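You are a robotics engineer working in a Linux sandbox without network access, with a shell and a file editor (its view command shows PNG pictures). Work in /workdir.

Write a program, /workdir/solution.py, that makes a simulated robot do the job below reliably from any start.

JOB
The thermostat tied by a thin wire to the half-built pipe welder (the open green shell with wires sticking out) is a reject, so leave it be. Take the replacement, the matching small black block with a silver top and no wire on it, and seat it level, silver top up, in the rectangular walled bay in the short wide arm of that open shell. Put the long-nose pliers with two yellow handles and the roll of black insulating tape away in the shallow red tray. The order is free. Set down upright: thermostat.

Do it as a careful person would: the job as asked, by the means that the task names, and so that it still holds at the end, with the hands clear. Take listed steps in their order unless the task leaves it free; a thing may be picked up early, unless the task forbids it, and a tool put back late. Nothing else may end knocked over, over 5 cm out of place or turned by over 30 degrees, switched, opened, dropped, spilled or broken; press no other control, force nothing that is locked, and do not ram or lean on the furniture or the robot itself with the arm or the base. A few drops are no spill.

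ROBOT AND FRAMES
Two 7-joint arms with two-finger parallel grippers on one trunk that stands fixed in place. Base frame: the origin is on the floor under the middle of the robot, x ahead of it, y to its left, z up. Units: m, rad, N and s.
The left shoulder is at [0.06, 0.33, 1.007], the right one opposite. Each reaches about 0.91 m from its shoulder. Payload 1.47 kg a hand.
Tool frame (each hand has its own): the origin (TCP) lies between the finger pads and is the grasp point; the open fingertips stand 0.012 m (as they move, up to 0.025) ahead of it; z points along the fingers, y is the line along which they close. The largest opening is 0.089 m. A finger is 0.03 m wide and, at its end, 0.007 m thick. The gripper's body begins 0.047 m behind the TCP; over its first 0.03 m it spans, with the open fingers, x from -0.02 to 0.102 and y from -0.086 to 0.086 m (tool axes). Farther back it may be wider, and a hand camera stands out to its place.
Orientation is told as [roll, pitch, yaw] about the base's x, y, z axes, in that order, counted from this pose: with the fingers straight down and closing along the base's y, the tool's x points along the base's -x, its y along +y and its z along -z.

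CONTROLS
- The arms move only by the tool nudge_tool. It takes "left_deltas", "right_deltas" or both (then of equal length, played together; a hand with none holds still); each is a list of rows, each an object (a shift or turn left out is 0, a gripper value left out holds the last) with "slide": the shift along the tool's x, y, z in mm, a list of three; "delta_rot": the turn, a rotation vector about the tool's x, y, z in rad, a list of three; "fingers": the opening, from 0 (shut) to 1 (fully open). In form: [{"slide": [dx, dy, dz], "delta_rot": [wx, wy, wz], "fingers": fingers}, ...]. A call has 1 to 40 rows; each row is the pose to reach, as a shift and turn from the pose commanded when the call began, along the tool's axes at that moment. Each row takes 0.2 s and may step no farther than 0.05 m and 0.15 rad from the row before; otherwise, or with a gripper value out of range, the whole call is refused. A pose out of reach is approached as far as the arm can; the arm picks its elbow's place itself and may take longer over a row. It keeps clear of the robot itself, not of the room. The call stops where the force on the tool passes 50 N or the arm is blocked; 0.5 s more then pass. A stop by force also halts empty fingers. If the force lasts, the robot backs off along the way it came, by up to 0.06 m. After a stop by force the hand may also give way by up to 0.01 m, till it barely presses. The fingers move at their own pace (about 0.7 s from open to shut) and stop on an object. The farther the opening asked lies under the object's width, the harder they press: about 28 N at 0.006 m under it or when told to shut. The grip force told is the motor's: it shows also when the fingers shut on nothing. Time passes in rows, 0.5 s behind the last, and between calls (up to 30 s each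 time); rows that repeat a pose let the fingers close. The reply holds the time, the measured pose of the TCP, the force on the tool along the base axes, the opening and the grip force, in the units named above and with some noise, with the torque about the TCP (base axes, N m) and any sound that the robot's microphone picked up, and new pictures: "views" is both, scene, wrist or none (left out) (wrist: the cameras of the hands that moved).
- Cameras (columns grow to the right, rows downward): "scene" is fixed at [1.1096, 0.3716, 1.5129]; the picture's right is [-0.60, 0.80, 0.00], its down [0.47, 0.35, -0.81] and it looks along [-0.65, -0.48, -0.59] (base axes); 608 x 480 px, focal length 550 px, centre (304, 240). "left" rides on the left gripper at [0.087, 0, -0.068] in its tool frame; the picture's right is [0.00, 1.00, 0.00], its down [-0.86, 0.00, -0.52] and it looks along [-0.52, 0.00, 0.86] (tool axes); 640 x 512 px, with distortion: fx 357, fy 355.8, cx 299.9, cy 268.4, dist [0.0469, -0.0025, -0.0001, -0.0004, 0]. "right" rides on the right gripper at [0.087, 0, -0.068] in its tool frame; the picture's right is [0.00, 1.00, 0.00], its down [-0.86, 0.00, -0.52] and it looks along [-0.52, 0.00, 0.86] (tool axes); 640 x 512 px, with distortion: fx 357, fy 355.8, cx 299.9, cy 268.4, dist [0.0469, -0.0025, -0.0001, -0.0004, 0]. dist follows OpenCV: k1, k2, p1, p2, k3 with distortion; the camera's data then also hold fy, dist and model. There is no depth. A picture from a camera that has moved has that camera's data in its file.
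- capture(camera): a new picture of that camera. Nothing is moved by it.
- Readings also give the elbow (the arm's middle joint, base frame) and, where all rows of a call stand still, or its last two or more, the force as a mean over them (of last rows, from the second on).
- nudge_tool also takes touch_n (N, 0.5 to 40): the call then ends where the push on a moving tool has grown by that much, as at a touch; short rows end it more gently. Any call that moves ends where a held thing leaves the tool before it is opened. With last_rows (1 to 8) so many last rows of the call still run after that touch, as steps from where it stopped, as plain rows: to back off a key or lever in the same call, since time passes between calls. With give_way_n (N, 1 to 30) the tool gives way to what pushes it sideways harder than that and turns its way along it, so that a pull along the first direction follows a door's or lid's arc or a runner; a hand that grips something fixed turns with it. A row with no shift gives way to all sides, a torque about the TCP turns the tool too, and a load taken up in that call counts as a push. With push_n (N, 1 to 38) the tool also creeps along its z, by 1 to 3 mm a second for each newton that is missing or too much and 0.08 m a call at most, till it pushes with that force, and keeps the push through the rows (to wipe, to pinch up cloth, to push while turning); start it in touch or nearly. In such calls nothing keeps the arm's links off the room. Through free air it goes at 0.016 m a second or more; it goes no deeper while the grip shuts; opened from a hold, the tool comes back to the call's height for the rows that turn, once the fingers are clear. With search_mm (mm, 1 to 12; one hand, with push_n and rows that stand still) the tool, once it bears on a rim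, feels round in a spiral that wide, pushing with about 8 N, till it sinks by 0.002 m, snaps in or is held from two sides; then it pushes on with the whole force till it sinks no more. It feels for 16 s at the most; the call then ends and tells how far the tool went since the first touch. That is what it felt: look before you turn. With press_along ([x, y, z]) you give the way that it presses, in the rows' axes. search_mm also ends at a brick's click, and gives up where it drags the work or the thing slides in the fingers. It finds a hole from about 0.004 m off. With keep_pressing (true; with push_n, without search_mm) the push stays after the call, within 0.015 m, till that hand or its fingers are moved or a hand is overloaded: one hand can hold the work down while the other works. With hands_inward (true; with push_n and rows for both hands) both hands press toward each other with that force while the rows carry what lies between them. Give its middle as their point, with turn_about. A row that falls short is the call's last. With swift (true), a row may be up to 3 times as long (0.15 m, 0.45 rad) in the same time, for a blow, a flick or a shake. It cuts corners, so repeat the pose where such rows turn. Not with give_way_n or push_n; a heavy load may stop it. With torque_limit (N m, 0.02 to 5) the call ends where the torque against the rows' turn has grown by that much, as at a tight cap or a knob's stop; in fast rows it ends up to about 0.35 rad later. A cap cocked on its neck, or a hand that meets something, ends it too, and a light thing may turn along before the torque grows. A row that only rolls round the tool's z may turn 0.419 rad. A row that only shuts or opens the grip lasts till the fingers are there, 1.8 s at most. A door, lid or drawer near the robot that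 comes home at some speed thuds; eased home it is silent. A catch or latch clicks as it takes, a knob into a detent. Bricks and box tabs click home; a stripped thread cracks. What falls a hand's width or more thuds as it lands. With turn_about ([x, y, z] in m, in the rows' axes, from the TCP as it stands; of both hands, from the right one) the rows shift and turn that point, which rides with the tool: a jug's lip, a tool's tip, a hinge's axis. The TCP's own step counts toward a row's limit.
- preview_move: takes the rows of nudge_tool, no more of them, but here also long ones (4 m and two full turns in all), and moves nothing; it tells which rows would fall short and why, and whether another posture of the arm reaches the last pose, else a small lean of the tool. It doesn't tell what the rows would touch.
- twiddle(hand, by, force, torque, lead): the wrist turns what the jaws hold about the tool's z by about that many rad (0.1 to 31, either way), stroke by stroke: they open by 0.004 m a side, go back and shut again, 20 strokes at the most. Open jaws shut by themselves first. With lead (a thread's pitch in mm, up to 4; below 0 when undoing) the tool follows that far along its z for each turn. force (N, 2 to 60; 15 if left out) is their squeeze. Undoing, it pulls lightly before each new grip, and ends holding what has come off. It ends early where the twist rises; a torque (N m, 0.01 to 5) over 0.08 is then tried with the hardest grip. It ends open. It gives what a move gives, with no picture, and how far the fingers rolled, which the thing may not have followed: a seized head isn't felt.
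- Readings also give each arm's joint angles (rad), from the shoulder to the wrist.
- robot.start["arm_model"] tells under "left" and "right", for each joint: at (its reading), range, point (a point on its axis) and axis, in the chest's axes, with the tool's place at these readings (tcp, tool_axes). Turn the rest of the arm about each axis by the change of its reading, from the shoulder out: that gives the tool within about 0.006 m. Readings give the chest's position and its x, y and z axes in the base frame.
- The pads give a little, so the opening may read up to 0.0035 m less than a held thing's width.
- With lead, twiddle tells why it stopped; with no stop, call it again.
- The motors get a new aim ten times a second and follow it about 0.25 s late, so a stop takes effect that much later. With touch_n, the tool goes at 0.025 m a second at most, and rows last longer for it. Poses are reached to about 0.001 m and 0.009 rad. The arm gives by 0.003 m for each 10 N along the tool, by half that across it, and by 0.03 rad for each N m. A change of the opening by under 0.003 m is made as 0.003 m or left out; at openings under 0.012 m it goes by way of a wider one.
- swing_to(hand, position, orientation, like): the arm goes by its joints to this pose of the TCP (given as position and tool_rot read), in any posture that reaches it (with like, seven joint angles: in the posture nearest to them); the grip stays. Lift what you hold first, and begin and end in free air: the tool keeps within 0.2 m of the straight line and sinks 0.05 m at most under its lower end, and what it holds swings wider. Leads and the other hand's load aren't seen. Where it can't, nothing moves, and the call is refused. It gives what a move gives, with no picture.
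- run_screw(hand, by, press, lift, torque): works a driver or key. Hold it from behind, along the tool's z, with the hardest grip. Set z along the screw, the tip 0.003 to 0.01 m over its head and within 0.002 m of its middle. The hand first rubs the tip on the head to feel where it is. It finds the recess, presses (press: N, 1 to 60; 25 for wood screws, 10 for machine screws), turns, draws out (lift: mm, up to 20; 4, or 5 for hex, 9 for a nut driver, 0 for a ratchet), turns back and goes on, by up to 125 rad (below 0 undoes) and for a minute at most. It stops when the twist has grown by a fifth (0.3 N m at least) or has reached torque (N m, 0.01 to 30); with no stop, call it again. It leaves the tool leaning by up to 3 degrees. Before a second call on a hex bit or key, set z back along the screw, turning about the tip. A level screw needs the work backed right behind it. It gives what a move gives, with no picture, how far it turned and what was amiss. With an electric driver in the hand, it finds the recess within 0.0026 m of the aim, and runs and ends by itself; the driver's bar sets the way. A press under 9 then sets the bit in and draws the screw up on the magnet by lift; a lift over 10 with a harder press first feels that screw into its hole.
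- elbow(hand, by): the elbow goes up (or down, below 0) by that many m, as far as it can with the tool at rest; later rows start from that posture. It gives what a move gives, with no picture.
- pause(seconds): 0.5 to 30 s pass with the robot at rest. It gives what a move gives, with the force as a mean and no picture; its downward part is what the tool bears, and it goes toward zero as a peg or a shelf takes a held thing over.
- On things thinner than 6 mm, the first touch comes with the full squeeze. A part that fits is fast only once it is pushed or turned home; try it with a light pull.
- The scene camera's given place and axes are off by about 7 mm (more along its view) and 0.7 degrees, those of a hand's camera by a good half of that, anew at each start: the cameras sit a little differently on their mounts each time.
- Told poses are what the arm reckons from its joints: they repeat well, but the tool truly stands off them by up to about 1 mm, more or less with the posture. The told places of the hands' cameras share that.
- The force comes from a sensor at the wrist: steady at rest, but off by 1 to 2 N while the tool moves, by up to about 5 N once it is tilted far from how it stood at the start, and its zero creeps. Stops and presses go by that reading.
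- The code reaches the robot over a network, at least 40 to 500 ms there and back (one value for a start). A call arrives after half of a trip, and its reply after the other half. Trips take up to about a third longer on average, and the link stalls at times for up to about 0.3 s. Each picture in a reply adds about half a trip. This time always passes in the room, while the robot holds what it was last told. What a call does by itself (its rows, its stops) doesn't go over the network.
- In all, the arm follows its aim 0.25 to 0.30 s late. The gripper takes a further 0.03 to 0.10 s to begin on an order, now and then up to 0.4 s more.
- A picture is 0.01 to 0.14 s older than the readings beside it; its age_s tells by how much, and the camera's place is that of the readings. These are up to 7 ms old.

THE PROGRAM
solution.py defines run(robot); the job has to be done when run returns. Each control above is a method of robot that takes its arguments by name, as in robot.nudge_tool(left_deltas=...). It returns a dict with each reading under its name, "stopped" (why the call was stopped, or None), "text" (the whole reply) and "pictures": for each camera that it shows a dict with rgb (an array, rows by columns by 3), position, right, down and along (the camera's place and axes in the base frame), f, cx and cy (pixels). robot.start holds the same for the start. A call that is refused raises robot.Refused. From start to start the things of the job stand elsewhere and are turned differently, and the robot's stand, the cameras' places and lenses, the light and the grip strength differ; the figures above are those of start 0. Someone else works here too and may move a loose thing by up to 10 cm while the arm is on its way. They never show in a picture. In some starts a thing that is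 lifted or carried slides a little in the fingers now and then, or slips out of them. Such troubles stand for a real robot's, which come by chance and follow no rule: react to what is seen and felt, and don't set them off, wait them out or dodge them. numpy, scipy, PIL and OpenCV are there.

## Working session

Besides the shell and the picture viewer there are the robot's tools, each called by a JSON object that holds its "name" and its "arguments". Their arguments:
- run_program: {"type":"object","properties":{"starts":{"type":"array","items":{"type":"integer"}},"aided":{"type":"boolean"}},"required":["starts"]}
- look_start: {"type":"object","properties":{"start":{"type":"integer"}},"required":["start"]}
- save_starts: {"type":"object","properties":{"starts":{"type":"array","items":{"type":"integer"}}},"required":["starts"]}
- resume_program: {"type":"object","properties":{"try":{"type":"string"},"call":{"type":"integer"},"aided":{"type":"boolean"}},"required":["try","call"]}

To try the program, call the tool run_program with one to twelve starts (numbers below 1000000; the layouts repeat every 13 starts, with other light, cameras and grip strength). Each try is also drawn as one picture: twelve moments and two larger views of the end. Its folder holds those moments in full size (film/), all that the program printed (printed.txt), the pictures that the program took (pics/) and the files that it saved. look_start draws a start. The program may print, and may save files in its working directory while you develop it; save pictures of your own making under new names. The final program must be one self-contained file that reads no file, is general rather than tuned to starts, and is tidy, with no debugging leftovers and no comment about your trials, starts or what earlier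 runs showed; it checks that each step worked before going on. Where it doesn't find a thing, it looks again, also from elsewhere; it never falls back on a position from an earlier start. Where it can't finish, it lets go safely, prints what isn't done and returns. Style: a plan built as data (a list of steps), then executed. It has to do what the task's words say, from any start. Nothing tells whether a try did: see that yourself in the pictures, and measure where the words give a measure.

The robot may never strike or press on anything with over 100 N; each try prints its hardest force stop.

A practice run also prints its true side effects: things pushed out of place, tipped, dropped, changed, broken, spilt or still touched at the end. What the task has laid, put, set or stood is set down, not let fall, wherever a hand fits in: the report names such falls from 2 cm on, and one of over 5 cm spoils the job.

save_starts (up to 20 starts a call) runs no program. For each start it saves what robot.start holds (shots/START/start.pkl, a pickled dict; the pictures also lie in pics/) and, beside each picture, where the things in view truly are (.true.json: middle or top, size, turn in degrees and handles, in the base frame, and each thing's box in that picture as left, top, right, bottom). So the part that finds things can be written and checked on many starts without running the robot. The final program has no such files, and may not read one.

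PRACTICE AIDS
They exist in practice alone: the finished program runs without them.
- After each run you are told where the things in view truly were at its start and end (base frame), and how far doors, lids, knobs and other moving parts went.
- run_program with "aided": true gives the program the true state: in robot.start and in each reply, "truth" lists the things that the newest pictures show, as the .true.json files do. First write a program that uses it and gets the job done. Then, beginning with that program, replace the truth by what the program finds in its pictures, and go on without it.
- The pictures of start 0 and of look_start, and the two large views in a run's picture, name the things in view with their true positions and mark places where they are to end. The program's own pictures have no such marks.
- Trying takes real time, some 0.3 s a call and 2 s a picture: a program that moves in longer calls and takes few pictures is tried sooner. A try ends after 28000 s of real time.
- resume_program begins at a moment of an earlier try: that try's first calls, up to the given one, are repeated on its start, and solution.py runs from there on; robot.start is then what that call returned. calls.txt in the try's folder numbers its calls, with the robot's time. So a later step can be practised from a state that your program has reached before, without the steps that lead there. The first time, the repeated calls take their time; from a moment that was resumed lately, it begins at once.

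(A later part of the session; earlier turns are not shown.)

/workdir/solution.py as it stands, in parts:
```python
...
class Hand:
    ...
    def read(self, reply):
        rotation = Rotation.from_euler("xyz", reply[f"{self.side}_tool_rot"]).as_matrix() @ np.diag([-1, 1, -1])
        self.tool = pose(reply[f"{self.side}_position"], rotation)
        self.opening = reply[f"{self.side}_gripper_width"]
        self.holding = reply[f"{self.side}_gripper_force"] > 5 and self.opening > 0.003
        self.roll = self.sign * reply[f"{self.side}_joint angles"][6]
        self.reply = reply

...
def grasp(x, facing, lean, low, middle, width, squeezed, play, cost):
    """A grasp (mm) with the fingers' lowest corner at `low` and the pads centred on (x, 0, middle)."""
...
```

```bash
cd /workdir && cat src/70_job.py; cat tools/tail.py; cat tools/exp3.py
```

```text
# ---------------------------------------------------------------- knowing where things are

KINDS = (SHELL, TRAY, PLIERS, TAPE, THERMOSTAT)
CLOSE_LOOKS = {THERMOSTAT: (0, 0.18), SHELL: (0, 0.20), TAPE: (0, 0.22),        # aim along the thing, distance
               PLIERS: (-0.04, 0.24), TRAY: (0, 0.27)}
WIDE_LOOKS = [("right", (0.73, -0.28), 0.52, 0.55), ("left", (0.68, 0.10), 0.45, 0.5),  # hand, aim, distance, lean
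              ("right", (0.62, -0.10), 0.32, 0.3), ("right", (0.62, -0.42), 0.32, 0.3),
              ("right", (0.85, -0.45), 0.34, 0.6), ("right", (0.85, -0.12), 0.34, 0.6),
              ("left", (0.62, 0.25), 0.32, 0.3), ("left", (0.82, 0.15), 0.34, 0.55)]
FAINT, SURE = 0.2, 0.68                     # qualities of a sighting
BASELINE = 0.06                             # between two pictures that show a thing in depth
WIRE_REACH = (0.06, 0.17)                   # how near to the bay and how far from it the reject can lie
WIRE = 0.18                                 # how brightly its wire shows at least


class Eyes:
    """Keeps track of the things on the bench."""

    def __init__(self, robot):
        self.hands = {side: Hand(robot, side) for side in ("left", "right")}
        self.known, self.handled, self.ground, self.wide_views, self.close_views = {}, set(), [], [], []

    def hand(self, side):
        """A hand to work with; the other one gets out of the way."""
        for other in self.hands.values():
            if other.side != side:
                other.park()
        return self.hands[side]

    def nearest(self, where, side):
        """The side to look from: the given one unless the other is much nearer."""
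        return min(self.hands, key=lambda near: apart(pose(self.hands[near].shoulder), where) - 0.22 * (near == side))

    def note(self, kind, where):
        self.known[kind] = where
        self.ground.append(where[:3, 3])

    def resting(self, where):
        """The pose in which a thing would rest there: on the bench, or on the tray's floor."""
        if TRAY in self.known:
            inside = inverse(self.known[TRAY]) @ where
            if np.all(np.abs(inside[:2, 3]) < Tray.INSIDE):
                return self.known[TRAY] @ flat_pose(*inside[:2, 3], Tray.FLOOR, heading(inside))
        return on_bench(where)

    def spot(self, view, kind, centre, radius, least):
        count = 8 if kind is THERMOSTAT and radius > 0.1 else 3
        found = sightings(view, kind, centre, radius, count, on_bench if kind is TRAY else self.resting)
        return [sighting for sighting in found if sighting.quality > least]

    def may_be_reject(self, kind, where):
        return kind is THERMOSTAT and (
            SHELL not in self.known or WIRE_REACH[0] < apart(where, self.known[SHELL]) < WIRE_REACH[1])

    def wide_look(self, side, aim, distance, lean):
        return self.hand(side).look(np.array([*aim, BENCH]), distance, lean)

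    def survey(self):
        for look in WIDE_LOOKS[:2]:
            self.wide_views.append(self.wide_look(*look))
            for kind in (kind for kind in KINDS if kind not in self.known):
                for sighting in self.spot(self.wide_views[-1], kind, look[1], 0.36, SURE):
                    if kind not in self.known and not self.may_be_reject(kind, sighting.pose):
                        self.note(kind, sighting.pose)

    def candidates(self, view, kind, centre, radius):
        found = self.spot(view, kind, centre, radius, FAINT)
        found.sort(key=lambda sighting: 0.2 * self.may_be_reject(kind, sighting.pose) - sighting.quality)
        return [sighting.pose for sighting in found[:3]]

    def hints(self, kind, side):
        """Places worth a close look: where the thing was last, then what ever wider looks suggest."""
        if kind in self.known:
            last = self.known[kind]
            yield last
            yield from self.candidates(self.close_views[-1], kind, last[:2, 3], 0.13)[:1]
            view = self.wide_look(self.nearest(last, side), last[:2, 3], 0.34, 0.3)
            yield from self.candidates(view, kind, last[:2, 3], 0.2)
        for look in sorted(WIDE_LOOKS, key=lambda look: look[0] != side):
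            yield from self.candidates(self.wide_look(*look), kind, look[1], 0.25)

    def inspect(self, kind, hint, side):
        """The thing's pose if a close look shows it at the hint; where it may lie aslant, two looks."""
        hand, (along, distance) = self.hand(self.nearest(hint, side)), CLOSE_LOOKS[kind]
        view = hand.look(moved(on_bench(hint), (along, 0, 0.015)), distance)
        self.close_views = self.close_views[-2:] + [view]
        best = next(iter(self.spot(view, kind, hint[:2, 3], 0.03, FAINT)), None)
        if best is None or self.may_be_reject(kind, best.pose) and wire_strength(view, best.pose) > WIRE:
            return None
        if best.quality > SURE and kind not in self.handled:
            return best.pose
        where, support = fit_aslant([view, hand.look_aside(BASELINE * best.pose[:3, 1])], kind, best.pose)
        lie = inverse(self.resting(where)) @ where
        if best.quality > SURE and abs(lie[2, 3]) < 0.003 and tilt(lie) < 0.08:
            return best.pose
        return where if support > SURE else None

    def locate(self, kind, side):
        """Find a thing with a close look, and bring its neighbours in that picture up to date."""
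        tried = []
        for hint in self.hints(kind, side):
            if all(apart(hint, other) > 0.015 for other in tried):
                tried.append(hint)
                where = self.inspect(kind, hint, side)
                if where is not None:
                    break
        else:
            self.known.pop(kind, None)
            raise Trouble(f"the {kind.name} is nowhere to be seen")
        self.note(kind, where)
        for other, last in self.known.items():
            if other not in (kind, SHELL) and apart(last, where) < 0.17:
                for sighting in self.spot(self.close_views[-1], other, last[:2, 3], 0.012, 0.8)[:1]:
                    self.known[other] = sighting.pose


# ---------------------------------------------------------------- moving things

TOUCH = 4.0                                 # N
STEADY = (4, 0.08)                          # how far a thing just seen may seem to have moved: mm, rad
TRIES, ROUNDS = 5, 4


class Job(Eyes):

    def __init__(self, robot):
        super().__init__(robot)
        self.transfers, self.misses = 0, Counter()

    def choose(self, kind, goal, hand):
        """The transfer that takes a thing to its goal or, where there is none, one that makes way for it."""
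        room = Surroundings(self.known, kind, goal.kind, self.wide_views + self.close_views, self.misses)
        plan = best_transfer(hand, room, kind, GRASPS[kind], goal, self.known)
        if plan:
            return plan
        grasps = goal.fitting_grasps(hand, room, kind, self.known)
        if not grasps and kind is PLIERS and TAPE in self.known and goal.holds(TAPE, self.known):
            return self.choose(TAPE, goal, hand)
        plans = [best_transfer(helper, room, kind, ROUGH_GRASPS[kind], Bench(hand, grasps, self.ground), self.known)
                 for helper in self.hands.values() if grasps]
        if not any(plans):
            raise Trouble(f"there is no way to move the {kind.name}")
        return min(filter(None, plans), key=lambda plan: plan.cost)

    def pick(self, plan):
        hand, option, name = self.hand(plan.hand.side), plan.grasp, plan.kind.name
        tool = plan.start @ option.tool
        hand.travel(shifted(tool, 0.03 * UP - 0.025 * tool[:3, 2]), opening=option.opening, picture=True)
        where, support = fit_thing(hand.view(), plan.kind, plan.start, STEADY, least=0.4)
        if support < 0.5 or apart(where, plan.start) > 0.004:
            raise Trouble(f"the {name} is no longer where it was")
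        plan.start, tool, way_down = where, where @ option.tool, -where[:3, 2]
        self.handled.add(plan.kind)
        hand.move(shifted(tool, -0.03 * way_down), pace=0.015)
        met = hand.move(tool, pace=0.005, touch=TOUCH)
        if option.grounded and not met:
            hand.move(shifted(tool, 0.009 * way_down), pace=0.0015, touch=TOUCH)
        if hand.tool[2, 3] > tool[2, 3] + 0.003:
            self.misses[option] += 1
            raise Trouble(f"the fingers met something beside the {name}")
        if option.grounded:
            hand.move(hand.aim @ pose((0, 0, fingertip(option.opening) - fingertip(option.width))))
        hand.grip(0.0)
        if abs(hand.opening - option.squeezed) > 0.004:
            self.misses[option] += 1
            raise Trouble(f"the fingers did not close on the {name}")
        plan.held = inverse(option.tool)
        plan.held[::2, 3] = (inverse(hand.tool) @ where)[::2, 3]

    @staticmethod
    def check_grip(plan):
        """See how the thing sits in the fingers now. Gives the picture with the thing left out."""
        view = plan.hand.view(fingers=True)
        where, support = fit_held(view, plan.kind, view.tool @ plan.held, plan.grasp.pads)
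        if support < 0.4 or not plan.hand.holding:
            plan.held = inverse(view.tool) @ shifted(view.tool @ plan.held, -0.008 * UP)
            raise Trouble(f"the {plan.kind.name} has slipped in the fingers")
        plan.held = inverse(view.tool) @ where
        view.hide_fingers(plan.hand.opening)
        for polygon, height in plan.kind.solids:
            view.hide(moved(where, np.vstack([flat(polygon), flat(polygon, height)])))
        return view

    def check_place(self, plan, view):
        """See that the receiving thing is still there and that the fingers fit in as they grip now."""
        kind, hand, room = plan.goal.kind, plan.hand, plan.room
        tool = plan.place @ inverse(plan.held)
        if room.gaps(room.solids, tool, gripper_points(hand.opening)) == 0 or np.isinf(hand.strain(tool)):
            raise Trouble(f"the {plan.kind.name} has slid too far in the fingers")
        where, support = fit_thing(view, kind, self.known[kind], STEADY, least=0.3)
        if support < 0.5 or apart(where, self.known[kind]) > 0.005:
            raise Trouble(f"the {kind.name} is no longer where it was")
        return where @ inverse(self.known[kind]) @ plan.place

    def carry(self, plan, target):
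        """Lift the thing just over what is in its way, and take it across to above `target`."""
        hand, grip = plan.hand, inverse(plan.held)
        way = hand.between(hand.aim, target @ grip, np.linspace(0, 1, 60), hand.roll) @ plan.held
        height = max(plan.room.clear_height(way, BODIES[plan.kind]), target[2, 3], way[0, 2, 3])
        hand.move(shifted(hand.aim, (height - way[0, 2, 3]) * UP), pace=0.008, picture=True)
        return shifted(target, (height - target[2, 3]) * UP)

    @staticmethod
    def set_down(plan, place, way):
        """Lower the thing along `way` and on to its place, until something touches."""
        hand, grip = plan.hand, inverse(plan.held)
        if not hand.move(*[where @ grip for where in way], pace=0.004, touch=TOUCH + 2):
            hand.move(shifted(place, -0.012 * UP) @ grip, pace=0.0015, touch=TOUCH)

    @staticmethod
    def arrived(plan, place):
        """Whether the thing is down, or the fingertips are as far in as they can go."""
        tool = inverse(place) @ plan.hand.tool
        tips = moved(tool, gripper_points(plan.hand.opening))[:, 2].min()
        return min((tool @ plan.held)[2, 3], tips - plan.goal.ledge) < plan.goal.early

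    def to_bench(self, plan, place):
        plan.hand.move(self.carry(plan, place) @ inverse(plan.held), pace=0.012)
        self.set_down(plan, place, [shifted(place, 0.008 * UP)])

    def to_goal(self, plan):
        for aside in (0, 0.0015, -0.0015):
            over, before = self.carry(plan, plan.goal.way_in(plan.place, self.known)[0]), plan.held
            self.check_grip(plan)
            if not aside and -difference(before, plan.held)[2] > plan.grasp.reserve:
                raise Trouble(f"the {plan.kind.name} is sliding out of the fingers")
            plan.hand.move(over @ inverse(plan.held), pace=0.02, picture=True)
            place = self.check_place(plan, self.check_grip(plan)) @ pose((0, aside, 0))
            self.set_down(plan, place, plan.goal.way_in(place, self.known))
            if not self.arrived(plan, place):
                self.check_grip(plan)
            if self.arrived(plan, place):
                return place
        raise Trouble(f"the {plan.kind.name} does not go down into its place")

    def put_back(self, plan):
        """Take the thing back to where it lay or, if the arm is kept from that, straight down."""
        try:
            self.to_bench(plan, plan.start)
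        except Trouble:
            if plan.hand.holding:
                plan.hand.move(shifted(plan.hand.aim, -0.07 * UP), pace=0.003, touch=TOUCH)

    def let_go(self, plan):
        hand = plan.hand
        if plan.held is not None:
            self.known[plan.kind] = hand.tool @ plan.held
        if hand.holding:
            hand.grip(max(hand.opening, plan.grasp.width) + RELEASE)

    @staticmethod
    def press_home(hand, place, press):
        """Press a thing down with the fingertips, held as for the grasp `press`."""
        tool = place @ press.tool
        hand.move(shifted(tool, 0.012 * UP), pace=0.006)
        hand.grip(press.width)
        hand.move(shifted(tool, -0.003 * UP), pace=0.0015, touch=TOUCH)

    def transfer(self, plan):
        """Carry out a transfer; after trouble on the way the thing goes back to where it lay."""
        self.transfers += 1
        try:
            self.pick(plan)
            place = self.to_goal(plan) if plan.goal.kind else self.to_bench(plan, plan.place)
        except Trouble:
            if plan.held is not None and plan.hand.holding:
                self.put_back(plan)
            raise
        finally:
            self.let_go(plan)
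        if plan.goal.press:
            self.press_home(plan.hand, place, plan.goal.press)

    def attempt(self, step):
        """Look, and act on what is seen, until the step is seen to be done. Gives whether it is."""
        for left in range(TRIES, -1, -1):
            try:
                self.locate(step.goal.kind, step.side)
                self.locate(step.thing, step.side)
                if step.goal.holds(step.thing, self.known):
                    return True
                plan = self.choose(step.thing, step.goal, self.hands[step.side])
            except Trouble as trouble:
                print(f"{step.text}: {trouble}")
                return False
            try:
                if left:
                    self.transfer(plan)
            except Trouble as trouble:
                print(f"{step.text}: {trouble}; looking again")
        return False


# ---------------------------------------------------------------- the plan

@dataclass
class Step:
    text: str
    thing: Kind
    goal: Goal
    side: str


PLAN = [
    Step("seat the spare thermostat in the shell's bay", THERMOSTAT, Bay(), "left"),
    Step("put the insulating tape in the red tray", TAPE, Tray(), "right"),
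    Step("put the long-nose pliers in the red tray", PLIERS, Tray(), "right"),
]


def run(robot):
    """Go through the plan until a whole round finds nothing more to move, then clear the hands."""
    job, undone = Job(robot), PLAN
    try:
        job.survey()
        for _ in range(ROUNDS):
            transfers = job.transfers
            undone = [step for step in PLAN if not job.attempt(step)]
            if job.transfers == transfers:
                break
        for hand in job.hands.values():
            hand.park()
    except Trouble as trouble:
        print("stopped:", trouble)
    for step in PLAN:
        print("NOT DONE:" if step in undone else "done:", step.text)


# ======== DEV TAIL
import pickle as _pk, time as _tm, traceback as _tb
_LOG = open('log.txt', 'w')
_TRUTH, _REC = {}, []
def log(*a):
    _LOG.write(' '.join(str(x) for x in a) + '\n'); _LOG.flush()
_print = print
def print(*a):
    log('PRINT', *a); _print(*a)
np.set_printoptions(precision=1, suppress=True, linewidth=200)
def _v(M): return np.r_[M[:3, 3] * 1000, np.degrees([tilt(M), heading(M)])]
_NAMES = {THERMOSTAT: 'spare thermostat', SHELL: 'thermostat bay of the half-built welder', PLIERS: 'long-nose pliers', TAPE: 'insulating tape', TRAY: 'thermostat tray'}
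def _t(kind):
    t = _TRUTH.get(_NAMES[kind])
    if not t: return ''
    extra = _TRUTH.get('long-nose pliers moving arm', {}).get('pivot') if kind is PLIERS else t.get('foot_top_z')
    return f"TRUE {t.get('centre', t.get('top'))} yaw {t.get('yaw')} tilt {t.get('tilt')} {extra}"
class _Robot:
    def __init__(s, r): s.r, s.start, s.Refused, s.n = r, r.start, r.Refused, 0
    def __getattr__(s, name):
        def call(**k):
            r = getattr(s.r, name)(**k); s.n += 1
            for t in r.get('truth', []): _TRUTH[t['name']] = t
            side = k.get('camera') or k.get('hand') or ('left' if 'left_deltas' in k else 'right')
            if side == 'scene': side = 'left'
            if name == 'capture':
                log(f'  #{s.n} capture', side, list(r)); return r
            snd = [l for l in r['text'].split('\n') if 'sound' in l.lower() or 'heard' in l.lower()]
            log(f"  #{s.n} {r['time']} {name[:5]} {side[0]} n={len(k.get(side + '_deltas', []))} {r[side + '_position']} w {r[side + '_gripper_width']} {r[side + '_gripper_force']} F {r[side + '_wrist_force']} q {np.round(r[side + '_joint angles'], 1).tolist()} el {r[side + '_elbow'][2]}", 'touch' if 'touch_n' in k else '', 'PIC' if r['pictures'] else '', (r['stopped'] or '')[:110], *snd)
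            _REC.append((s.n, {a: b for a, b in r.items() if a not in ('pictures',)}))
            return r
        return call
def _wrap(owner, name, after):
    f = getattr(owner, name) if not isinstance(owner, dict) else owner[name]
    def g(*a, **k):
        t0 = _tm.process_time()
        try: r = f(*a, **k)
        except Trouble as e:
            log('TROUBLE in', name, e); raise
        after(r, _tm.process_time() - t0, *a, **k); return r
    setattr(owner, name, g) if not isinstance(owner, dict) else owner.__setitem__(name, g)
_wrap(Eyes, 'spot', lambda r, dt, s, view, kind, centre, radius, *a, **k: log(f'    spot {kind.name} r={radius} {dt:.1f}s', *[f'{x.likeness:.2f}*{x.support:.2f} {_v(x.pose)}' for x in r[:3]]))
_wrap(Eyes, 'locate', lambda r, dt, s, kind, *a, **k: log('LOCATED', kind.name, _v(s.known[kind]), _t(kind)))
def _plan(p, dt, s, *a):
    tool = p.start @ p.grasp.tool
    log(f'PLAN {p.kind.name} {p.hand.side} {type(p.goal).__name__} cost {p.cost:.1f} pads {p.grasp.pads * 1e3} open {p.grasp.opening * 1e3:.0f} lean {np.degrees(np.arccos(-tool[2, 2])):.0f} start {_v(p.start)} place {_v(p.place)} gaps pick {1e3 * p.room.gaps(p.room.solids, tool, gripper_points(p.grasp.opening)):.1f} place {1e3 * p.room.gaps(p.room.solids, p.place @ p.grasp.tool, gripper_points(p.grasp.width + RELEASE)):.1f} body {1e3 * p.room.gaps(p.room.solids, p.place, BODIES[p.kind]):.1f} {dt:.1f}s')
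_wrap(Job, 'choose', _plan)
def _fit(r, dt, view, kind, start, slack=None, **k):
    if slack: log(f'    refit {kind.name} support {r[1]:.2f} moved {difference(start, r[0]) * 1e3}', _t(kind))
_wrap(globals(), 'fit_thing', _fit)
_wrap(globals(), 'fit_held', lambda r, dt, view, kind, e, pads: log(f'    held {kind.name} support {r[1]:.2f} moved {difference(e @ pose(pads), r[0] @ pose(pads)) * 1e3} at {_v(r[0])} {dt:.1f}s', _t(kind)))
_wrap(globals(), 'camera_mount', lambda r, dt, *a: log(f'    mount {r[1]:.2f} {difference(CAMERA_ON_TOOL, r[0]) * 1e3}'))
_wrap(globals(), 'wire_strength', lambda r, dt, *a: log(f'    wire {r:.2f}'))
_wrap(Job, 'set_down', lambda r, dt, p, place, way: log(f'SET DOWN {p.kind.name} off {difference(place, p.hand.tool @ p.held) * 1e3} tips {moved(inverse(place) @ p.hand.tool, gripper_points(p.hand.opening))[:, 2].min() * 1e3:.1f}'))
_wrap(Job, 'press_home', lambda r, dt, hand, place, press: log(f'SET PRESSED off {difference(place, hand.tool @ inverse(press.tool)) * 1e3}'))
Job.set_down, Job.press_home = staticmethod(Job.set_down), staticmethod(Job.press_home)
_wrap(globals(), 'fit_aslant', lambda r, dt, views, kind, level: log(f'    aslant {kind.name} support {r[1]:.2f} at {_v(r[0])} {dt:.1f}s', _t(kind)))
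_run = run
def run(robot):
    try: _run(_Robot(robot))
    except Exception:
        log(_tb.format_exc()); raise
    finally: _pk.dump(_REC, open('rec.pkl', 'wb'))

def _rel(hand, tag, plan):
    t, m = _TRUTH[_NAMES[PLIERS]], _TRUTH['long-nose pliers moving arm']
    want = hand.tool @ plan.held
    log('RES', tag, 'w', hand.opening, 'pivot', (inverse(want) @ np.r_[m['pivot'], 1])[:3] * 1e3, 'centre', (inverse(want) @ np.r_[t['centre'], 1])[:3] * 1e3, 'yaw', f"{np.degrees(wrapped(np.radians(t['yaw'] + 180) - heading(want))):.0f}", 'tilt', t['tilt'], 'arm', m['now'])
    _HELD.append((_REC[-1][0], tag, plan.held.copy(), plan.grasp.pads))
_HELD = []
def _run(robot):
    job = Job(robot); job.survey()
    for x, facing, lean in ((-4, 0, 0), (-4, 0, 0.3), (2, 0, 0.15), (-4, 0, 0.45), (8, 0, 0.15)):
        try:
            o = grasp(x, facing, lean, 0, 4.5, 18, 17, 5, 0)
            job.locate(PLIERS, 'right'); hand = job.hand('right'); st = job.known[PLIERS]
            log('RES try', x, facing, lean)
            if np.isinf(hand.strain(st @ o.tool)): continue
            room = Surroundings(job.known, PLIERS, TRAY, job.close_views, job.misses)
            plan = Transfer(PLIERS, hand, o, st, st, Goal(), room, 0)
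            try:
                job.pick(plan)
                hand.move(shifted(hand.aim, 0.04 * UP), pace=0.008, picture=True); _rel(hand, 'up', plan)
                a = hand.aim
                hand.move(shifted(a, (-0.05, 0.08, 0)), pace=0.02, picture=True); _rel(hand, 'out', plan)
                hand.move(a, pace=0.02, picture=True); _rel(hand, 'back', plan)
                job.set_down(plan, plan.start, [shifted(plan.start, 0.008 * UP)])
            finally:
                job.let_go(plan)
        except Trouble as t:
            log('RES trouble', t)
    _pk.dump(_HELD, open('held.pkl', 'wb'))
```

```bash
cd /workdir && python - <<'E'
s=open('tools/exp3.py').read()
s=s.replace("((-4, 0, 0), (-4, 0, 0.3), (2, 0, 0.15), (-4, 0, 0.45), (8, 0, 0.15))","((-14, 0, 0), (-14, 0, 0.3), (-11, 0, 0.15), (-18, 0, 0.15), (-14, 0, 0.45), (-24, 0, 0.15))")
s=s.replace("grasp(x, facing, lean, 0, 4.5, 18, 17, 5, 0)","grasp(x, facing, lean, 0, 4.5, 28 if x > -20 else 34, 22 if x > -20 else 25, 5, 0)")
open('tools/exp3.py','w').write(s)
E
cat src/*.py tools/tail.py tools/exp3.py > solution.py; python -m py_compile solution.py; cat tools/lg.sh tools/brief.py tools/sh.py tools/tr.py
```

```text
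#!/bin/sh
# lg.sh run from to
awk -v a=$2 -v b=$3 '/^  #/{n=substr($1,2)+0} n>=a&&n<=b' runs/$1/log.txt | sed -e 's/ q \[[^]]*\] el [0-9.]*//' -e 's/nudge //' -e 's/stopped in row \([0-9]*\) ([a-z]* hand): /STOP \1 /' -e 's/the force on the tool changed.*/touch/' | cut -c1-${4:-170}
import sys,glob,re
for run in sys.argv[1:]:
  for d in sorted(glob.glob(f'/workdir/runs/{run}*'),key=lambda d:int(d.split('start')[1])):
    L=open(d+'/log.txt').read().split('\n'); print('=====',d.split('/')[-1], [l for l in L if l.startswith('  #')][-1].split()[:2])
    for l in L:
        if l.startswith('PRINT done'): continue
        if l.startswith(('PRINT','Trace','SET')) or 'Error' in l: print(l[:170])
        elif l.startswith('PLAN'): print(re.sub(r'start \[.*?\] place \[.*?\] ','',l))
        elif 'left the tool' in l or 'limit' in l or 'blocked' in l: print(re.sub(r' q \[.*?\]','',l)[:200])
from x import *
# sh.py run scale cols n...   (n or n:x0,y0,w,h)
run,sc,cols=sys.argv[1],float(sys.argv[2]),int(sys.argv[3]); V=pics(run); ims=[]
for a in sys.argv[4:]:
    n,*box=a.split(":"); n=str(min(V,key=lambda k:abs(k-int(n)))); im=V[int(n)].rgb[:,:,::-1].astype(np.uint8); k=sc
    if box:
        x,y,w=map(int,box[0].split(',')); im=im[y:y+int(w*.8),x:x+w]; k=sc*640/w
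    im=cv2.resize(im,(int(640*sc),int(512*sc)),interpolation=cv2.INTER_CUBIC if k>1 else cv2.INTER_AREA); cv2.putText(im,n,(4,16),0,0.6,(0,255,255),2); ims.append(im)
while len(ims)%cols: ims.append(0*ims[0])
cv2.imwrite('/workdir/view/a.png',np.vstack([np.hstack(ims[i:i+cols]) for i in range(0,len(ims),cols)]))
import sys,pickle
name=sys.argv[2]; last=None
for n,r in pickle.load(open(f'/workdir/runs/{sys.argv[1]}/rec.pkl','rb')):
    if len(sys.argv)>3 and n>int(sys.argv[3]): break
    for t in r.get('truth',[]):
        if t['name']==name:
            k=(t.get('centre',t.get('top')),t.get('yaw'),t.get('tilt'))
            if k!=last: print(n,r['time'],*k)
            last=k
```

{"name": "run_program", "arguments": {"starts": [27,28,30], "aided": true}}

```text
start 27: the program ran to its end; ended at 200 s after 83 calls; force stops 0; side effects: none; picture: runs/014_start27/film.png
truly, at the start (base frame, m): spare thermostat middle [0.586, -0.013, 0.815], turned 55.0 degrees; thermostat bay of the half-built welder top [0.582, 0.229, 0.802], turned -73.0 degrees; long-nose pliers middle [0.642, -0.078, 0.805], turned -178.0 degrees; thermostat tray middle [0.8, -0.188, 0.818], turned -1.0 degrees; insulating tape middle [0.721, -0.316, 0.813], turned 125.0 degrees; long-nose pliers moving arm middle [0.615, -0.1, 0.805], turned to 0.0 degrees (shut 0.0, open -14.0); cord brown core middle [0.611, 0.207, 0.822]; short red lamp lead middle [0.615, 0.247, 0.826]; half-built pipe welder middle [0.589, 0.222, 0.82], turned -73.0 degrees; short lead sleeve middle [0.619, 0.255, 0.829], turned -23.0 degrees; rubber band middle [0.591, 0.295, 0.822]; long red lamp lead middle [0.652, 0.216, 0.825]; cord blue core middle [0.659, 0.197, 0.823]; bubble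 wrap middle [0.588, 0.322, 0.82], its own corners [[0.592, 0.369, 0.817], [0.612, 0.295, 0.827], [0.63, 0.283, 0.826], [0.6, 0.365, 0.809]], 44% lying open; splice sleeve middle [0.668, 0.213, 0.827], turned -23.0 degrees; finished welder flex middle [0.703, -0.347, 0.806]
truly, at the end (base frame, m): spare thermostat middle [0.588, 0.0, 0.815], turned 52.0 degrees; thermostat bay of the half-built welder top [0.582, 0.229, 0.802], turned -73.0 degrees; long-nose pliers middle [0.628, -0.082, 0.805], turned -162.0 degrees; thermostat tray middle [0.8, -0.188, 0.818], turned -1.0 degrees; insulating tape middle [0.721, -0.316, 0.813], turned 125.0 degrees; long-nose pliers moving arm middle [0.609, -0.11, 0.805], turned to 0.0 degrees (shut 0.0, open -14.0); wide sleeve middle [0.756, 0.016, 0.801], turned -60.0 degrees; half-built welder flex middle [0.791, -0.021, 0.804]; cord grommet middle [0.666, 0.106, 0.808], turned -76.0 degrees; wide sleeve middle [0.774, 0.027, 0.801], turned -40.0 degrees; wide sleeve middle [0.784, 0.038, 0.801], turned 4.0 degrees; wide sleeve middle [0.768, 0.062, 0.802], turned -26.0 degrees; wide sleeve middle [0.783, 0.048, 0.802], turned 8.0 degrees; wide sleeve middle [0.808, 0.016, 0.801], turned 9.0 degrees; wide sleeve middle [0.75, 0.079, 0.801], turned -103.0 degrees; wide sleeve middle [0.776, 0.065, 0.801], turned -23.0 degrees
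truly, parts that move: long-nose pliers moving arm turns from 0 (shut) to -14 (open) degrees: 0 at the start, -14 to 0 on the way, 0 at the end

start 28: the program ran to its end; ended at 224 s after 88 calls; force stops 0; side effects: none; picture: runs/014_start28/film.png
truly, at the start (base frame, m): spare thermostat middle [0.532, 0.051, 0.815], turned -93.0 degrees; thermostat bay of the half-built welder top [0.532, 0.229, 0.802], turned -73.0 degrees; long-nose pliers middle [0.621, -0.081, 0.805], turned 179.0 degrees; thermostat tray middle [0.725, -0.209, 0.816], turned -19.0 degrees; insulating tape middle [0.569, -0.4, 0.809], turned -118.0 degrees; cord brown core middle [0.561, 0.207, 0.822]; black lamp link middle [0.555, 0.231, 0.813]; short red lamp lead middle [0.565, 0.247, 0.826]; short lead sleeve middle [0.569, 0.255, 0.829], turned -23.0 degrees; half-built pipe welder middle [0.539, 0.222, 0.82], turned -73.0 degrees; cord blue core middle [0.609, 0.197, 0.823]; long red lamp lead middle [0.602, 0.216, 0.825]; cord grommet middle [0.616, 0.106, 0.808], turned -76.0 degrees; splice sleeve middle [0.618, 0.213, 0.827], turned -23.0 degrees; rubber band middle [0.541, 0.295, 0.822]; long-nose pliers moving arm middle [0.593, -0.102, 0.805], turned to 0.0 degrees (shut 0.0, open -14.0)
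truly, at the end (base frame, m): spare thermostat middle [0.532, 0.051, 0.815], turned -93.0 degrees; thermostat bay of the half-built welder top [0.532, 0.229, 0.802], turned -73.0 degrees; long-nose pliers middle [0.609, -0.081, 0.805], turned -163.0 degrees; thermostat tray middle [0.725, -0.209, 0.816], turned -19.0 degrees; insulating tape middle [0.569, -0.4, 0.809], turned -118.0 degrees; long-nose pliers moving arm middle [0.588, -0.109, 0.805], turned to 0.0 degrees (shut 0.0, open -14.0); wide sleeve middle [0.706, 0.016, 0.801], turned -60.0 degrees; half-built welder flex middle [0.741, -0.021, 0.804]; wide sleeve middle [0.724, 0.027, 0.801], turned -40.0 degrees; cord grommet middle [0.616, 0.106, 0.808], turned -76.0 degrees; wide sleeve middle [0.734, 0.038, 0.801], turned 4.0 degrees; wide sleeve middle [0.758, 0.016, 0.801], turned 9.0 degrees; wide sleeve middle [0.733, 0.048, 0.802], turned 8.0 degrees; wide sleeve middle [0.718, 0.062, 0.802], turned -26.0 degrees; wide sleeve middle [0.7, 0.079, 0.801], turned -103.0 degrees; wide sleeve middle [0.726, 0.065, 0.801], turned -23.0 degrees
truly, parts that move: long-nose pliers moving arm turns from 0 (shut) to -14 (open) degrees: 0 at the start, -14 to 0 on the way, 0 at the end

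start 30: the program ran to its end; ended at 203 s after 88 calls; force stops 0; side effects: none; picture: runs/014_start30/film.png
truly, at the start (base frame, m): spare thermostat middle [0.66, 0.03, 0.815], turned 73.0 degrees; thermostat bay of the half-built welder top [0.632, 0.279, 0.802], turned -73.0 degrees; long-nose pliers middle [0.692, -0.028, 0.805], turned -178.0 degrees; thermostat tray middle [0.818, -0.122, 0.817], turned -91.0 degrees; insulating tape middle [0.676, -0.203, 0.809], turned -59.0 degrees; cord brown core middle [0.661, 0.257, 0.822]; black lamp link middle [0.655, 0.281, 0.813]; short red lamp lead middle [0.664, 0.298, 0.826]; half-built pipe welder middle [0.639, 0.272, 0.82], turned -73.0 degrees; short lead sleeve middle [0.669, 0.305, 0.829], turned -23.0 degrees; rubber band middle [0.641, 0.345, 0.822]; long red lamp lead middle [0.702, 0.266, 0.825]; bubble wrap middle [0.638, 0.372, 0.82], its own corners [[0.642, 0.419, 0.817], [0.662, 0.345, 0.827], [0.68, 0.333, 0.826], [0.65, 0.415, 0.809]], 44% lying open; cord blue core middle [0.709, 0.247, 0.823]; splice sleeve middle [0.718, 0.263, 0.827], turned -23.0 degrees; thermostat capillary middle [0.703, 0.313, 0.823]
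truly, at the end (base frame, m): spare thermostat middle [0.66, 0.03, 0.815], turned 73.0 degrees; thermostat bay of the half-built welder top [0.632, 0.279, 0.802], turned -73.0 degrees; long-nose pliers middle [0.674, -0.031, 0.805], turned -153.0 degrees; thermostat tray middle [0.818, -0.122, 0.817], turned -91.0 degrees; insulating tape middle [0.676, -0.203, 0.809], turned -59.0 degrees; long-nose pliers moving arm middle [0.659, -0.062, 0.805], turned to 0.0 degrees (shut 0.0, open -14.0); wide sleeve middle [0.806, 0.066, 0.801], turned -60.0 degrees; half-built welder flex middle [0.841, 0.03, 0.804]; cord grommet middle [0.716, 0.156, 0.808], turned -76.0 degrees; wide sleeve middle [0.824, 0.077, 0.801], turned -40.0 degrees; wide sleeve middle [0.834, 0.089, 0.801], turned 4.0 degrees; wide sleeve middle [0.818, 0.112, 0.802], turned -26.0 degrees; wide sleeve middle [0.833, 0.098, 0.802], turned 8.0 degrees; wide sleeve middle [0.8, 0.13, 0.801], turned -103.0 degrees; wide sleeve middle [0.858, 0.067, 0.801], turned 9.0 degrees; wide sleeve middle [0.826, 0.115, 0.801], turned -23.0 degrees
truly, parts that move: long-nose pliers moving arm turns from 0 (shut) to -14 (open) degrees: 0 at the start, -14 to 0 on the way, 0 at the end
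```

```bash
cd /workdir && for s in 27 28 30; do echo == $s; grep -E "^RES|left the tool|heard|ound" runs/014_start$s/log.txt | cut -c1-170; done
```

```text
== 27
RES try -14 0 0
  #12 49.4 nudge r n=1 [0.6556, -0.0865, 0.8242] w 0.0216 28.2 F [-0.5, 0.0, -0.8] q [0.7, 0.8, -0.5, 1.4, 0.4, 1.1, 0.1] el 1.1779    heard: thud
RES up w 0.0216 pivot [-0.1  0.2  1.9] centre [-27.9   5.4   5. ] yaw 6 tilt 4 arm -14.0
RES out w 0.0208 pivot [-7.3  0.2 20.6] centre [-30.2   5.2   5.7] yaw 10 tilt 43 arm -14.0
RES back w 0.0204 pivot [-5.1  0.2 15.1] centre [-31.    5.3   6.2] yaw 8 tilt 30 arm -14.0
RES try -14 0 0.3
  #27 80.5 nudge r n=1 [0.6514, -0.0884, 0.8278] w 0.0164 28.0 F [0.4, 0.0, 0.5] q [0.9, 0.6, -0.5, 1.8, 0.2, 0.5, 0.4] el 1.218    heard: thud
RES trouble the fingers did not close on the pliers
RES try -11 0 0.15
  #37 101.8 nudge r n=1 [0.6487, -0.0881, 0.8264] w 0.0204 28.0 F [-0.1, 0.4, -0.3] q [0.8, 0.7, -0.5, 1.6, 0.3, 0.8, 0.2] el 1.2081    heard: thud
RES up w 0.02 pivot [-1.   0.1 10.6] centre [-27.1   6.    3.6] yaw 6 tilt 26 arm -14.0
RES out w 0.02 pivot [-1.7  0.3 11.4] centre [-27.8   5.2   3.5] yaw 7 tilt 26 arm -14.0
RES back w 0.0204 pivot [-1.2 -0.2 10.7] centre [-27.3   5.7   3.8] yaw 7 tilt 26 arm -14.0
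RES try -18 0 0.15
  #52 134.7 nudge r n=1 [0.6399, -0.0889, 0.8263] w 0.0232 28.1 F [0.2, -0.9, 1.2] q [0.8, 0.6, -0.4, 1.7, 0.3, 0.7, 0.1] el 1.215    heard: thud
RES up w 0.0232 pivot [ 0.6 -0.1  0.1] centre [-27.    5.4   5.3] yaw 6 tilt 0 arm -14.0
RES out w 0.0232 pivot [0.9 0.2 0.3] centre [-26.7   5.7   4.4] yaw 6 tilt 0 arm -14.0
RES back w 0.0232 pivot [0.4 0.2 0.6] centre [-26.2   5.6   4.7] yaw 6 tilt 0 arm -14.0
RES try -14 0 0.45
  #67 166.5 nudge r n=1 [0.6451, -0.0864, 0.8287] w 0.0156 27.8 F [-0.5, 1.5, 1.0] q [0.8, 0.5, -0.4, 2.0, 0.2, 0.2, 0.1] el 1.2331    heard: thud
RES trouble the fingers did not close on the pliers
RES try -24 0 0.15
  #77 186.9 nudge r n=1 [0.6328, -0.0914, 0.826] w 0.0252 27.8 F [0.1, 0.2, 0.5] q [0.8, 0.6, -0.4, 1.7, 0.3, 0.7, -0.0] el 1.221    heard: thud
RES up w 0.0252 pivot [ 0.9 -0.9  0.3] centre [-26.5   4.9   5.4] yaw 5 tilt 0 arm -14.0
RES out w 0.0252 pivot [ 0.8 -0.9  0.2] centre [-26.6   4.9   5.3] yaw 5 tilt 0 arm -14.0
RES back w 0.0252 pivot [ 0.2 -1.   0.8] centre [-26.2   4.6   4.9] yaw 5 tilt 0 arm -14.0
== 28
RES try -14 0 0
  #12 54.5 nudge r n=1 [0.6346, -0.0889, 0.8257] w 0.022 27.7 F [0.1, 1.0, 1.8] q [0.6, 0.7, -0.2, 1.5, 0.2, 1.0, 0.3] el 1.2039    heard: thud
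RES up w 0.022 pivot [0.6 0.2 0. ] centre [-26.6   5.3   4.9] yaw 8 tilt 0 arm -14.0
RES out w 0.022 pivot [ 1.   0.5 -0.3] centre [-26.2   5.7   4.6] yaw 8 tilt 0 arm -14.0
RES back w 0.022 pivot [0.7 0.8 0.1] centre [-26.5   4.9   5. ] yaw 8 tilt 0 arm -14.0
RES try -14 0 0.3
  #27 88.2 nudge r n=1 [0.635, -0.0883, 0.8289] w 0.0196 27.6 F [-0.1, 0.4, -0.4] q [0.6, 0.5, -0.2, 1.9, -0.0, 0.5, 0.4] el 1.236    heard: thud
RES up w 0.0171 pivot [-1.7 -0.3  7.4] centre [-28.4   5.4   2.4] yaw 7 tilt 20 arm -12.2
RES out w 0.0171 pivot [-2.   0.3  6.7] centre [-28.7   6.    2.8] yaw 6 tilt 20 arm -12.1
RES back w 0.0171 pivot [-1.5  0.4  7.4] centre [-28.2   5.1   0.5] yaw 6 tilt 25 arm -12.2
RES try -11 0 0.15
  #42 122.2 nudge r n=1 [0.6301, -0.0896, 0.8272] w 0.0213 28.1 F [0.3, -0.2, 1.7] q [0.5, 0.6, -0.1, 1.7, 0.0, 0.7, 0.5] el 1.226    heard: thud
RES up w 0.0206 pivot [ 0.9 -0.2  1.5] centre [-26.3   4.8   4.5] yaw 6 tilt 3 arm -14.0
RES out w 0.0206 pivot [ 1.  -0.8  1.4] centre [-26.3   5.2   4.4] yaw 6 tilt 3 arm -14.0
RES back w 0.0206 pivot [1.5 0.3 2. ] centre [-25.8   5.3   4.8] yaw 6 tilt 3 arm -14.0
RES try -18 0 0.15
  #57 155.0 nudge r n=1 [0.6229, -0.0886, 0.8275] w 0.0234 27.9 F [0.0, 0.3, -0.1] q [0.5, 0.5, -0.1, 1.8, -0.0, 0.7, 0.4] el 1.2309    heard: thud
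RES up w 0.0234 pivot [ 0.9 -0.6  0.2] centre [-26.    5.3   5.2] yaw 6 tilt 0 arm -14.0
RES out w 0.0234 pivot [ 0.6 -0.5  0.2] centre [-26.2   5.3   5.2] yaw 6 tilt 0 arm -14.0
RES back w 0.0234 pivot [ 0.9 -0.5  0.9] centre [-25.9   4.3   4.9] yaw 6 tilt 0 arm -14.0
RES try -14 0 0.45
  #72 189.6 nudge r n=1 [0.6277, -0.0872, 0.8296] w 0.0161 28.3 F [1.4, 0.0, 2.2] q [0.5, 0.5, -0.1, 2.0, -0.3, 0.2, 0.6] el 1.2469    heard: thud
RES trouble the fingers did not close on the pliers
RES try -24 0 0.15
  #82 210.2 nudge r n=1 [0.6139, -0.0894, 0.8271] w 0.0255 27.5 F [0.3, -0.4, 0.4] q [0.4, 0.5, 0.0, 1.8, -0.1, 0.7, 0.3] el 1.2371    heard: thud
RES up w 0.0252 pivot [-0.4 -0.1 11.8] centre [-26.9   5.4   6.7] yaw 7 tilt 19 arm -14.0
RES out w 0.0252 pivot [ 0.2  0.7 12.1] centre [-27.4   5.4   7. ] yaw 7 tilt 19 arm -14.0
RES back w 0.0248 pivot [-1.4  0.3 12.8] centre [-28.    4.8   7.7] yaw 7 tilt 22 arm -14.0
== 30
RES try -14 0 0
  #12 51.7 nudge r n=1 [0.7052, -0.0353, 0.8259] w 0.0221 27.6 F [-0.1, 0.3, 0.3] q [0.5, 1.1, -0.2, 0.8, 0.2, 1.3, 0.3] el 1.0979    heard: thud
RES up w 0.0221 pivot [ 0.6 -1.3  0.3] centre [-26.2   4.6   5.2] yaw 6 tilt 0 arm -14.0
RES out w 0.0221 pivot [ 0.2 -0.3 -0.2] centre [-26.6   4.5   4.7] yaw 6 tilt 0 arm -14.0
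RES back w 0.0221 pivot [ 0.2 -1.3  0.6] centre [-26.6   4.5   4.5] yaw 6 tilt 0 arm -14.0
RES try -14 0 0.3
  #27 82.7 nudge r n=1 [0.7042, -0.0343, 0.8293] w 0.0199 28.1 F [-0.4, 0.8, 0.7] q [0.6, 0.8, -0.2, 1.4, 0.1, 0.7, 0.3] el 1.1771    heard: thud
RES up w 0.0195 pivot [ 0.4 -0.4 11.6] centre [-26.2   5.3   2.5] yaw 8 tilt 28 arm -14.0
RES out w 0.0172 pivot [-5.8  0.  14.9] centre [-29.4   5.4   0.9] yaw 8 tilt 40 arm -12.2
RES back w 0.0172 pivot [-6.7  0.1 14.1] centre [-32.2   5.7   4.9] yaw 7 tilt 30 arm -11.7
RES try -11 0 0.15
  #42 112.0 nudge r n=1 [0.6954, -0.0362, 0.8274] w 0.0212 27.9 F [-0.3, 0.5, 0.3] q [0.6, 0.9, -0.2, 1.2, 0.1, 0.9, 0.3] el 1.1599    heard: thud
RES up w 0.0212 pivot [1.3 0.3 2.2] centre [-26.5   4.8   5. ] yaw 8 tilt 5 arm -14.0
RES out w 0.0212 pivot [0.9 0.3 2.6] centre [-26.9   4.9   4.4] yaw 8 tilt 5 arm -14.0
RES back w 0.0212 pivot [0.5 0.7 2.6] centre [-26.2   5.2   4.4] yaw 9 tilt 6 arm -14.0
RES try -18 0 0.15
  #57 141.7 nudge r n=1 [0.6885, -0.0371, 0.8274] w 0.0235 27.9 F [-0.9, 0.0, 1.9] q [0.5, 0.8, -0.1, 1.3, 0.1, 0.9, 0.2] el 1.1689    heard: thud
RES up w 0.0235 pivot [ 0.6 -0.2  0.2] centre [-25.8   5.3   4.1] yaw 7 tilt 0 arm -14.0
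RES out w 0.0235 pivot [ 0.4 -0.6  0.8] centre [-26.    4.9   4.7] yaw 7 tilt 0 arm -14.0
RES back w 0.0235 pivot [0.6 0.1 0.5] centre [-26.1   4.7   4.4] yaw 7 tilt 0 arm -14.0
RES try -14 0 0.45
  #72 171.0 nudge r n=1 [0.6918, -0.0328, 0.8298] w 0.016 27.5 F [-0.3, 0.3, 2.1] q [0.5, 0.7, -0.1, 1.7, -0.0, 0.3, 0.2] el 1.2028    heard: thud
RES trouble the fingers did not close on the pliers
RES try -24 0 0.15
  #82 190.7 nudge r n=1 [0.6789, -0.0383, 0.8274] w 0.0256 26.2 F [-0.2, -0.2, 2.5] q [0.5, 0.8, -0.0, 1.4, 0.0, 0.8, 0.0] el 1.1802    heard: thud
RES up w 0.0256 pivot [ 0.5 -1.1 -0.5] centre [-25.7   4.1   4.6] yaw 6 tilt 0 arm -14.0
RES out w 0.0256 pivot [ 0.8 -1.   0.2] centre [-26.3   4.5   5.3] yaw 6 tilt 0 arm -14.0
RES back w 0.0256 pivot [ 0.8 -0.6  0.6] centre [-25.4   4.6   4.7] yaw 6 tilt 0 arm -14.0
```

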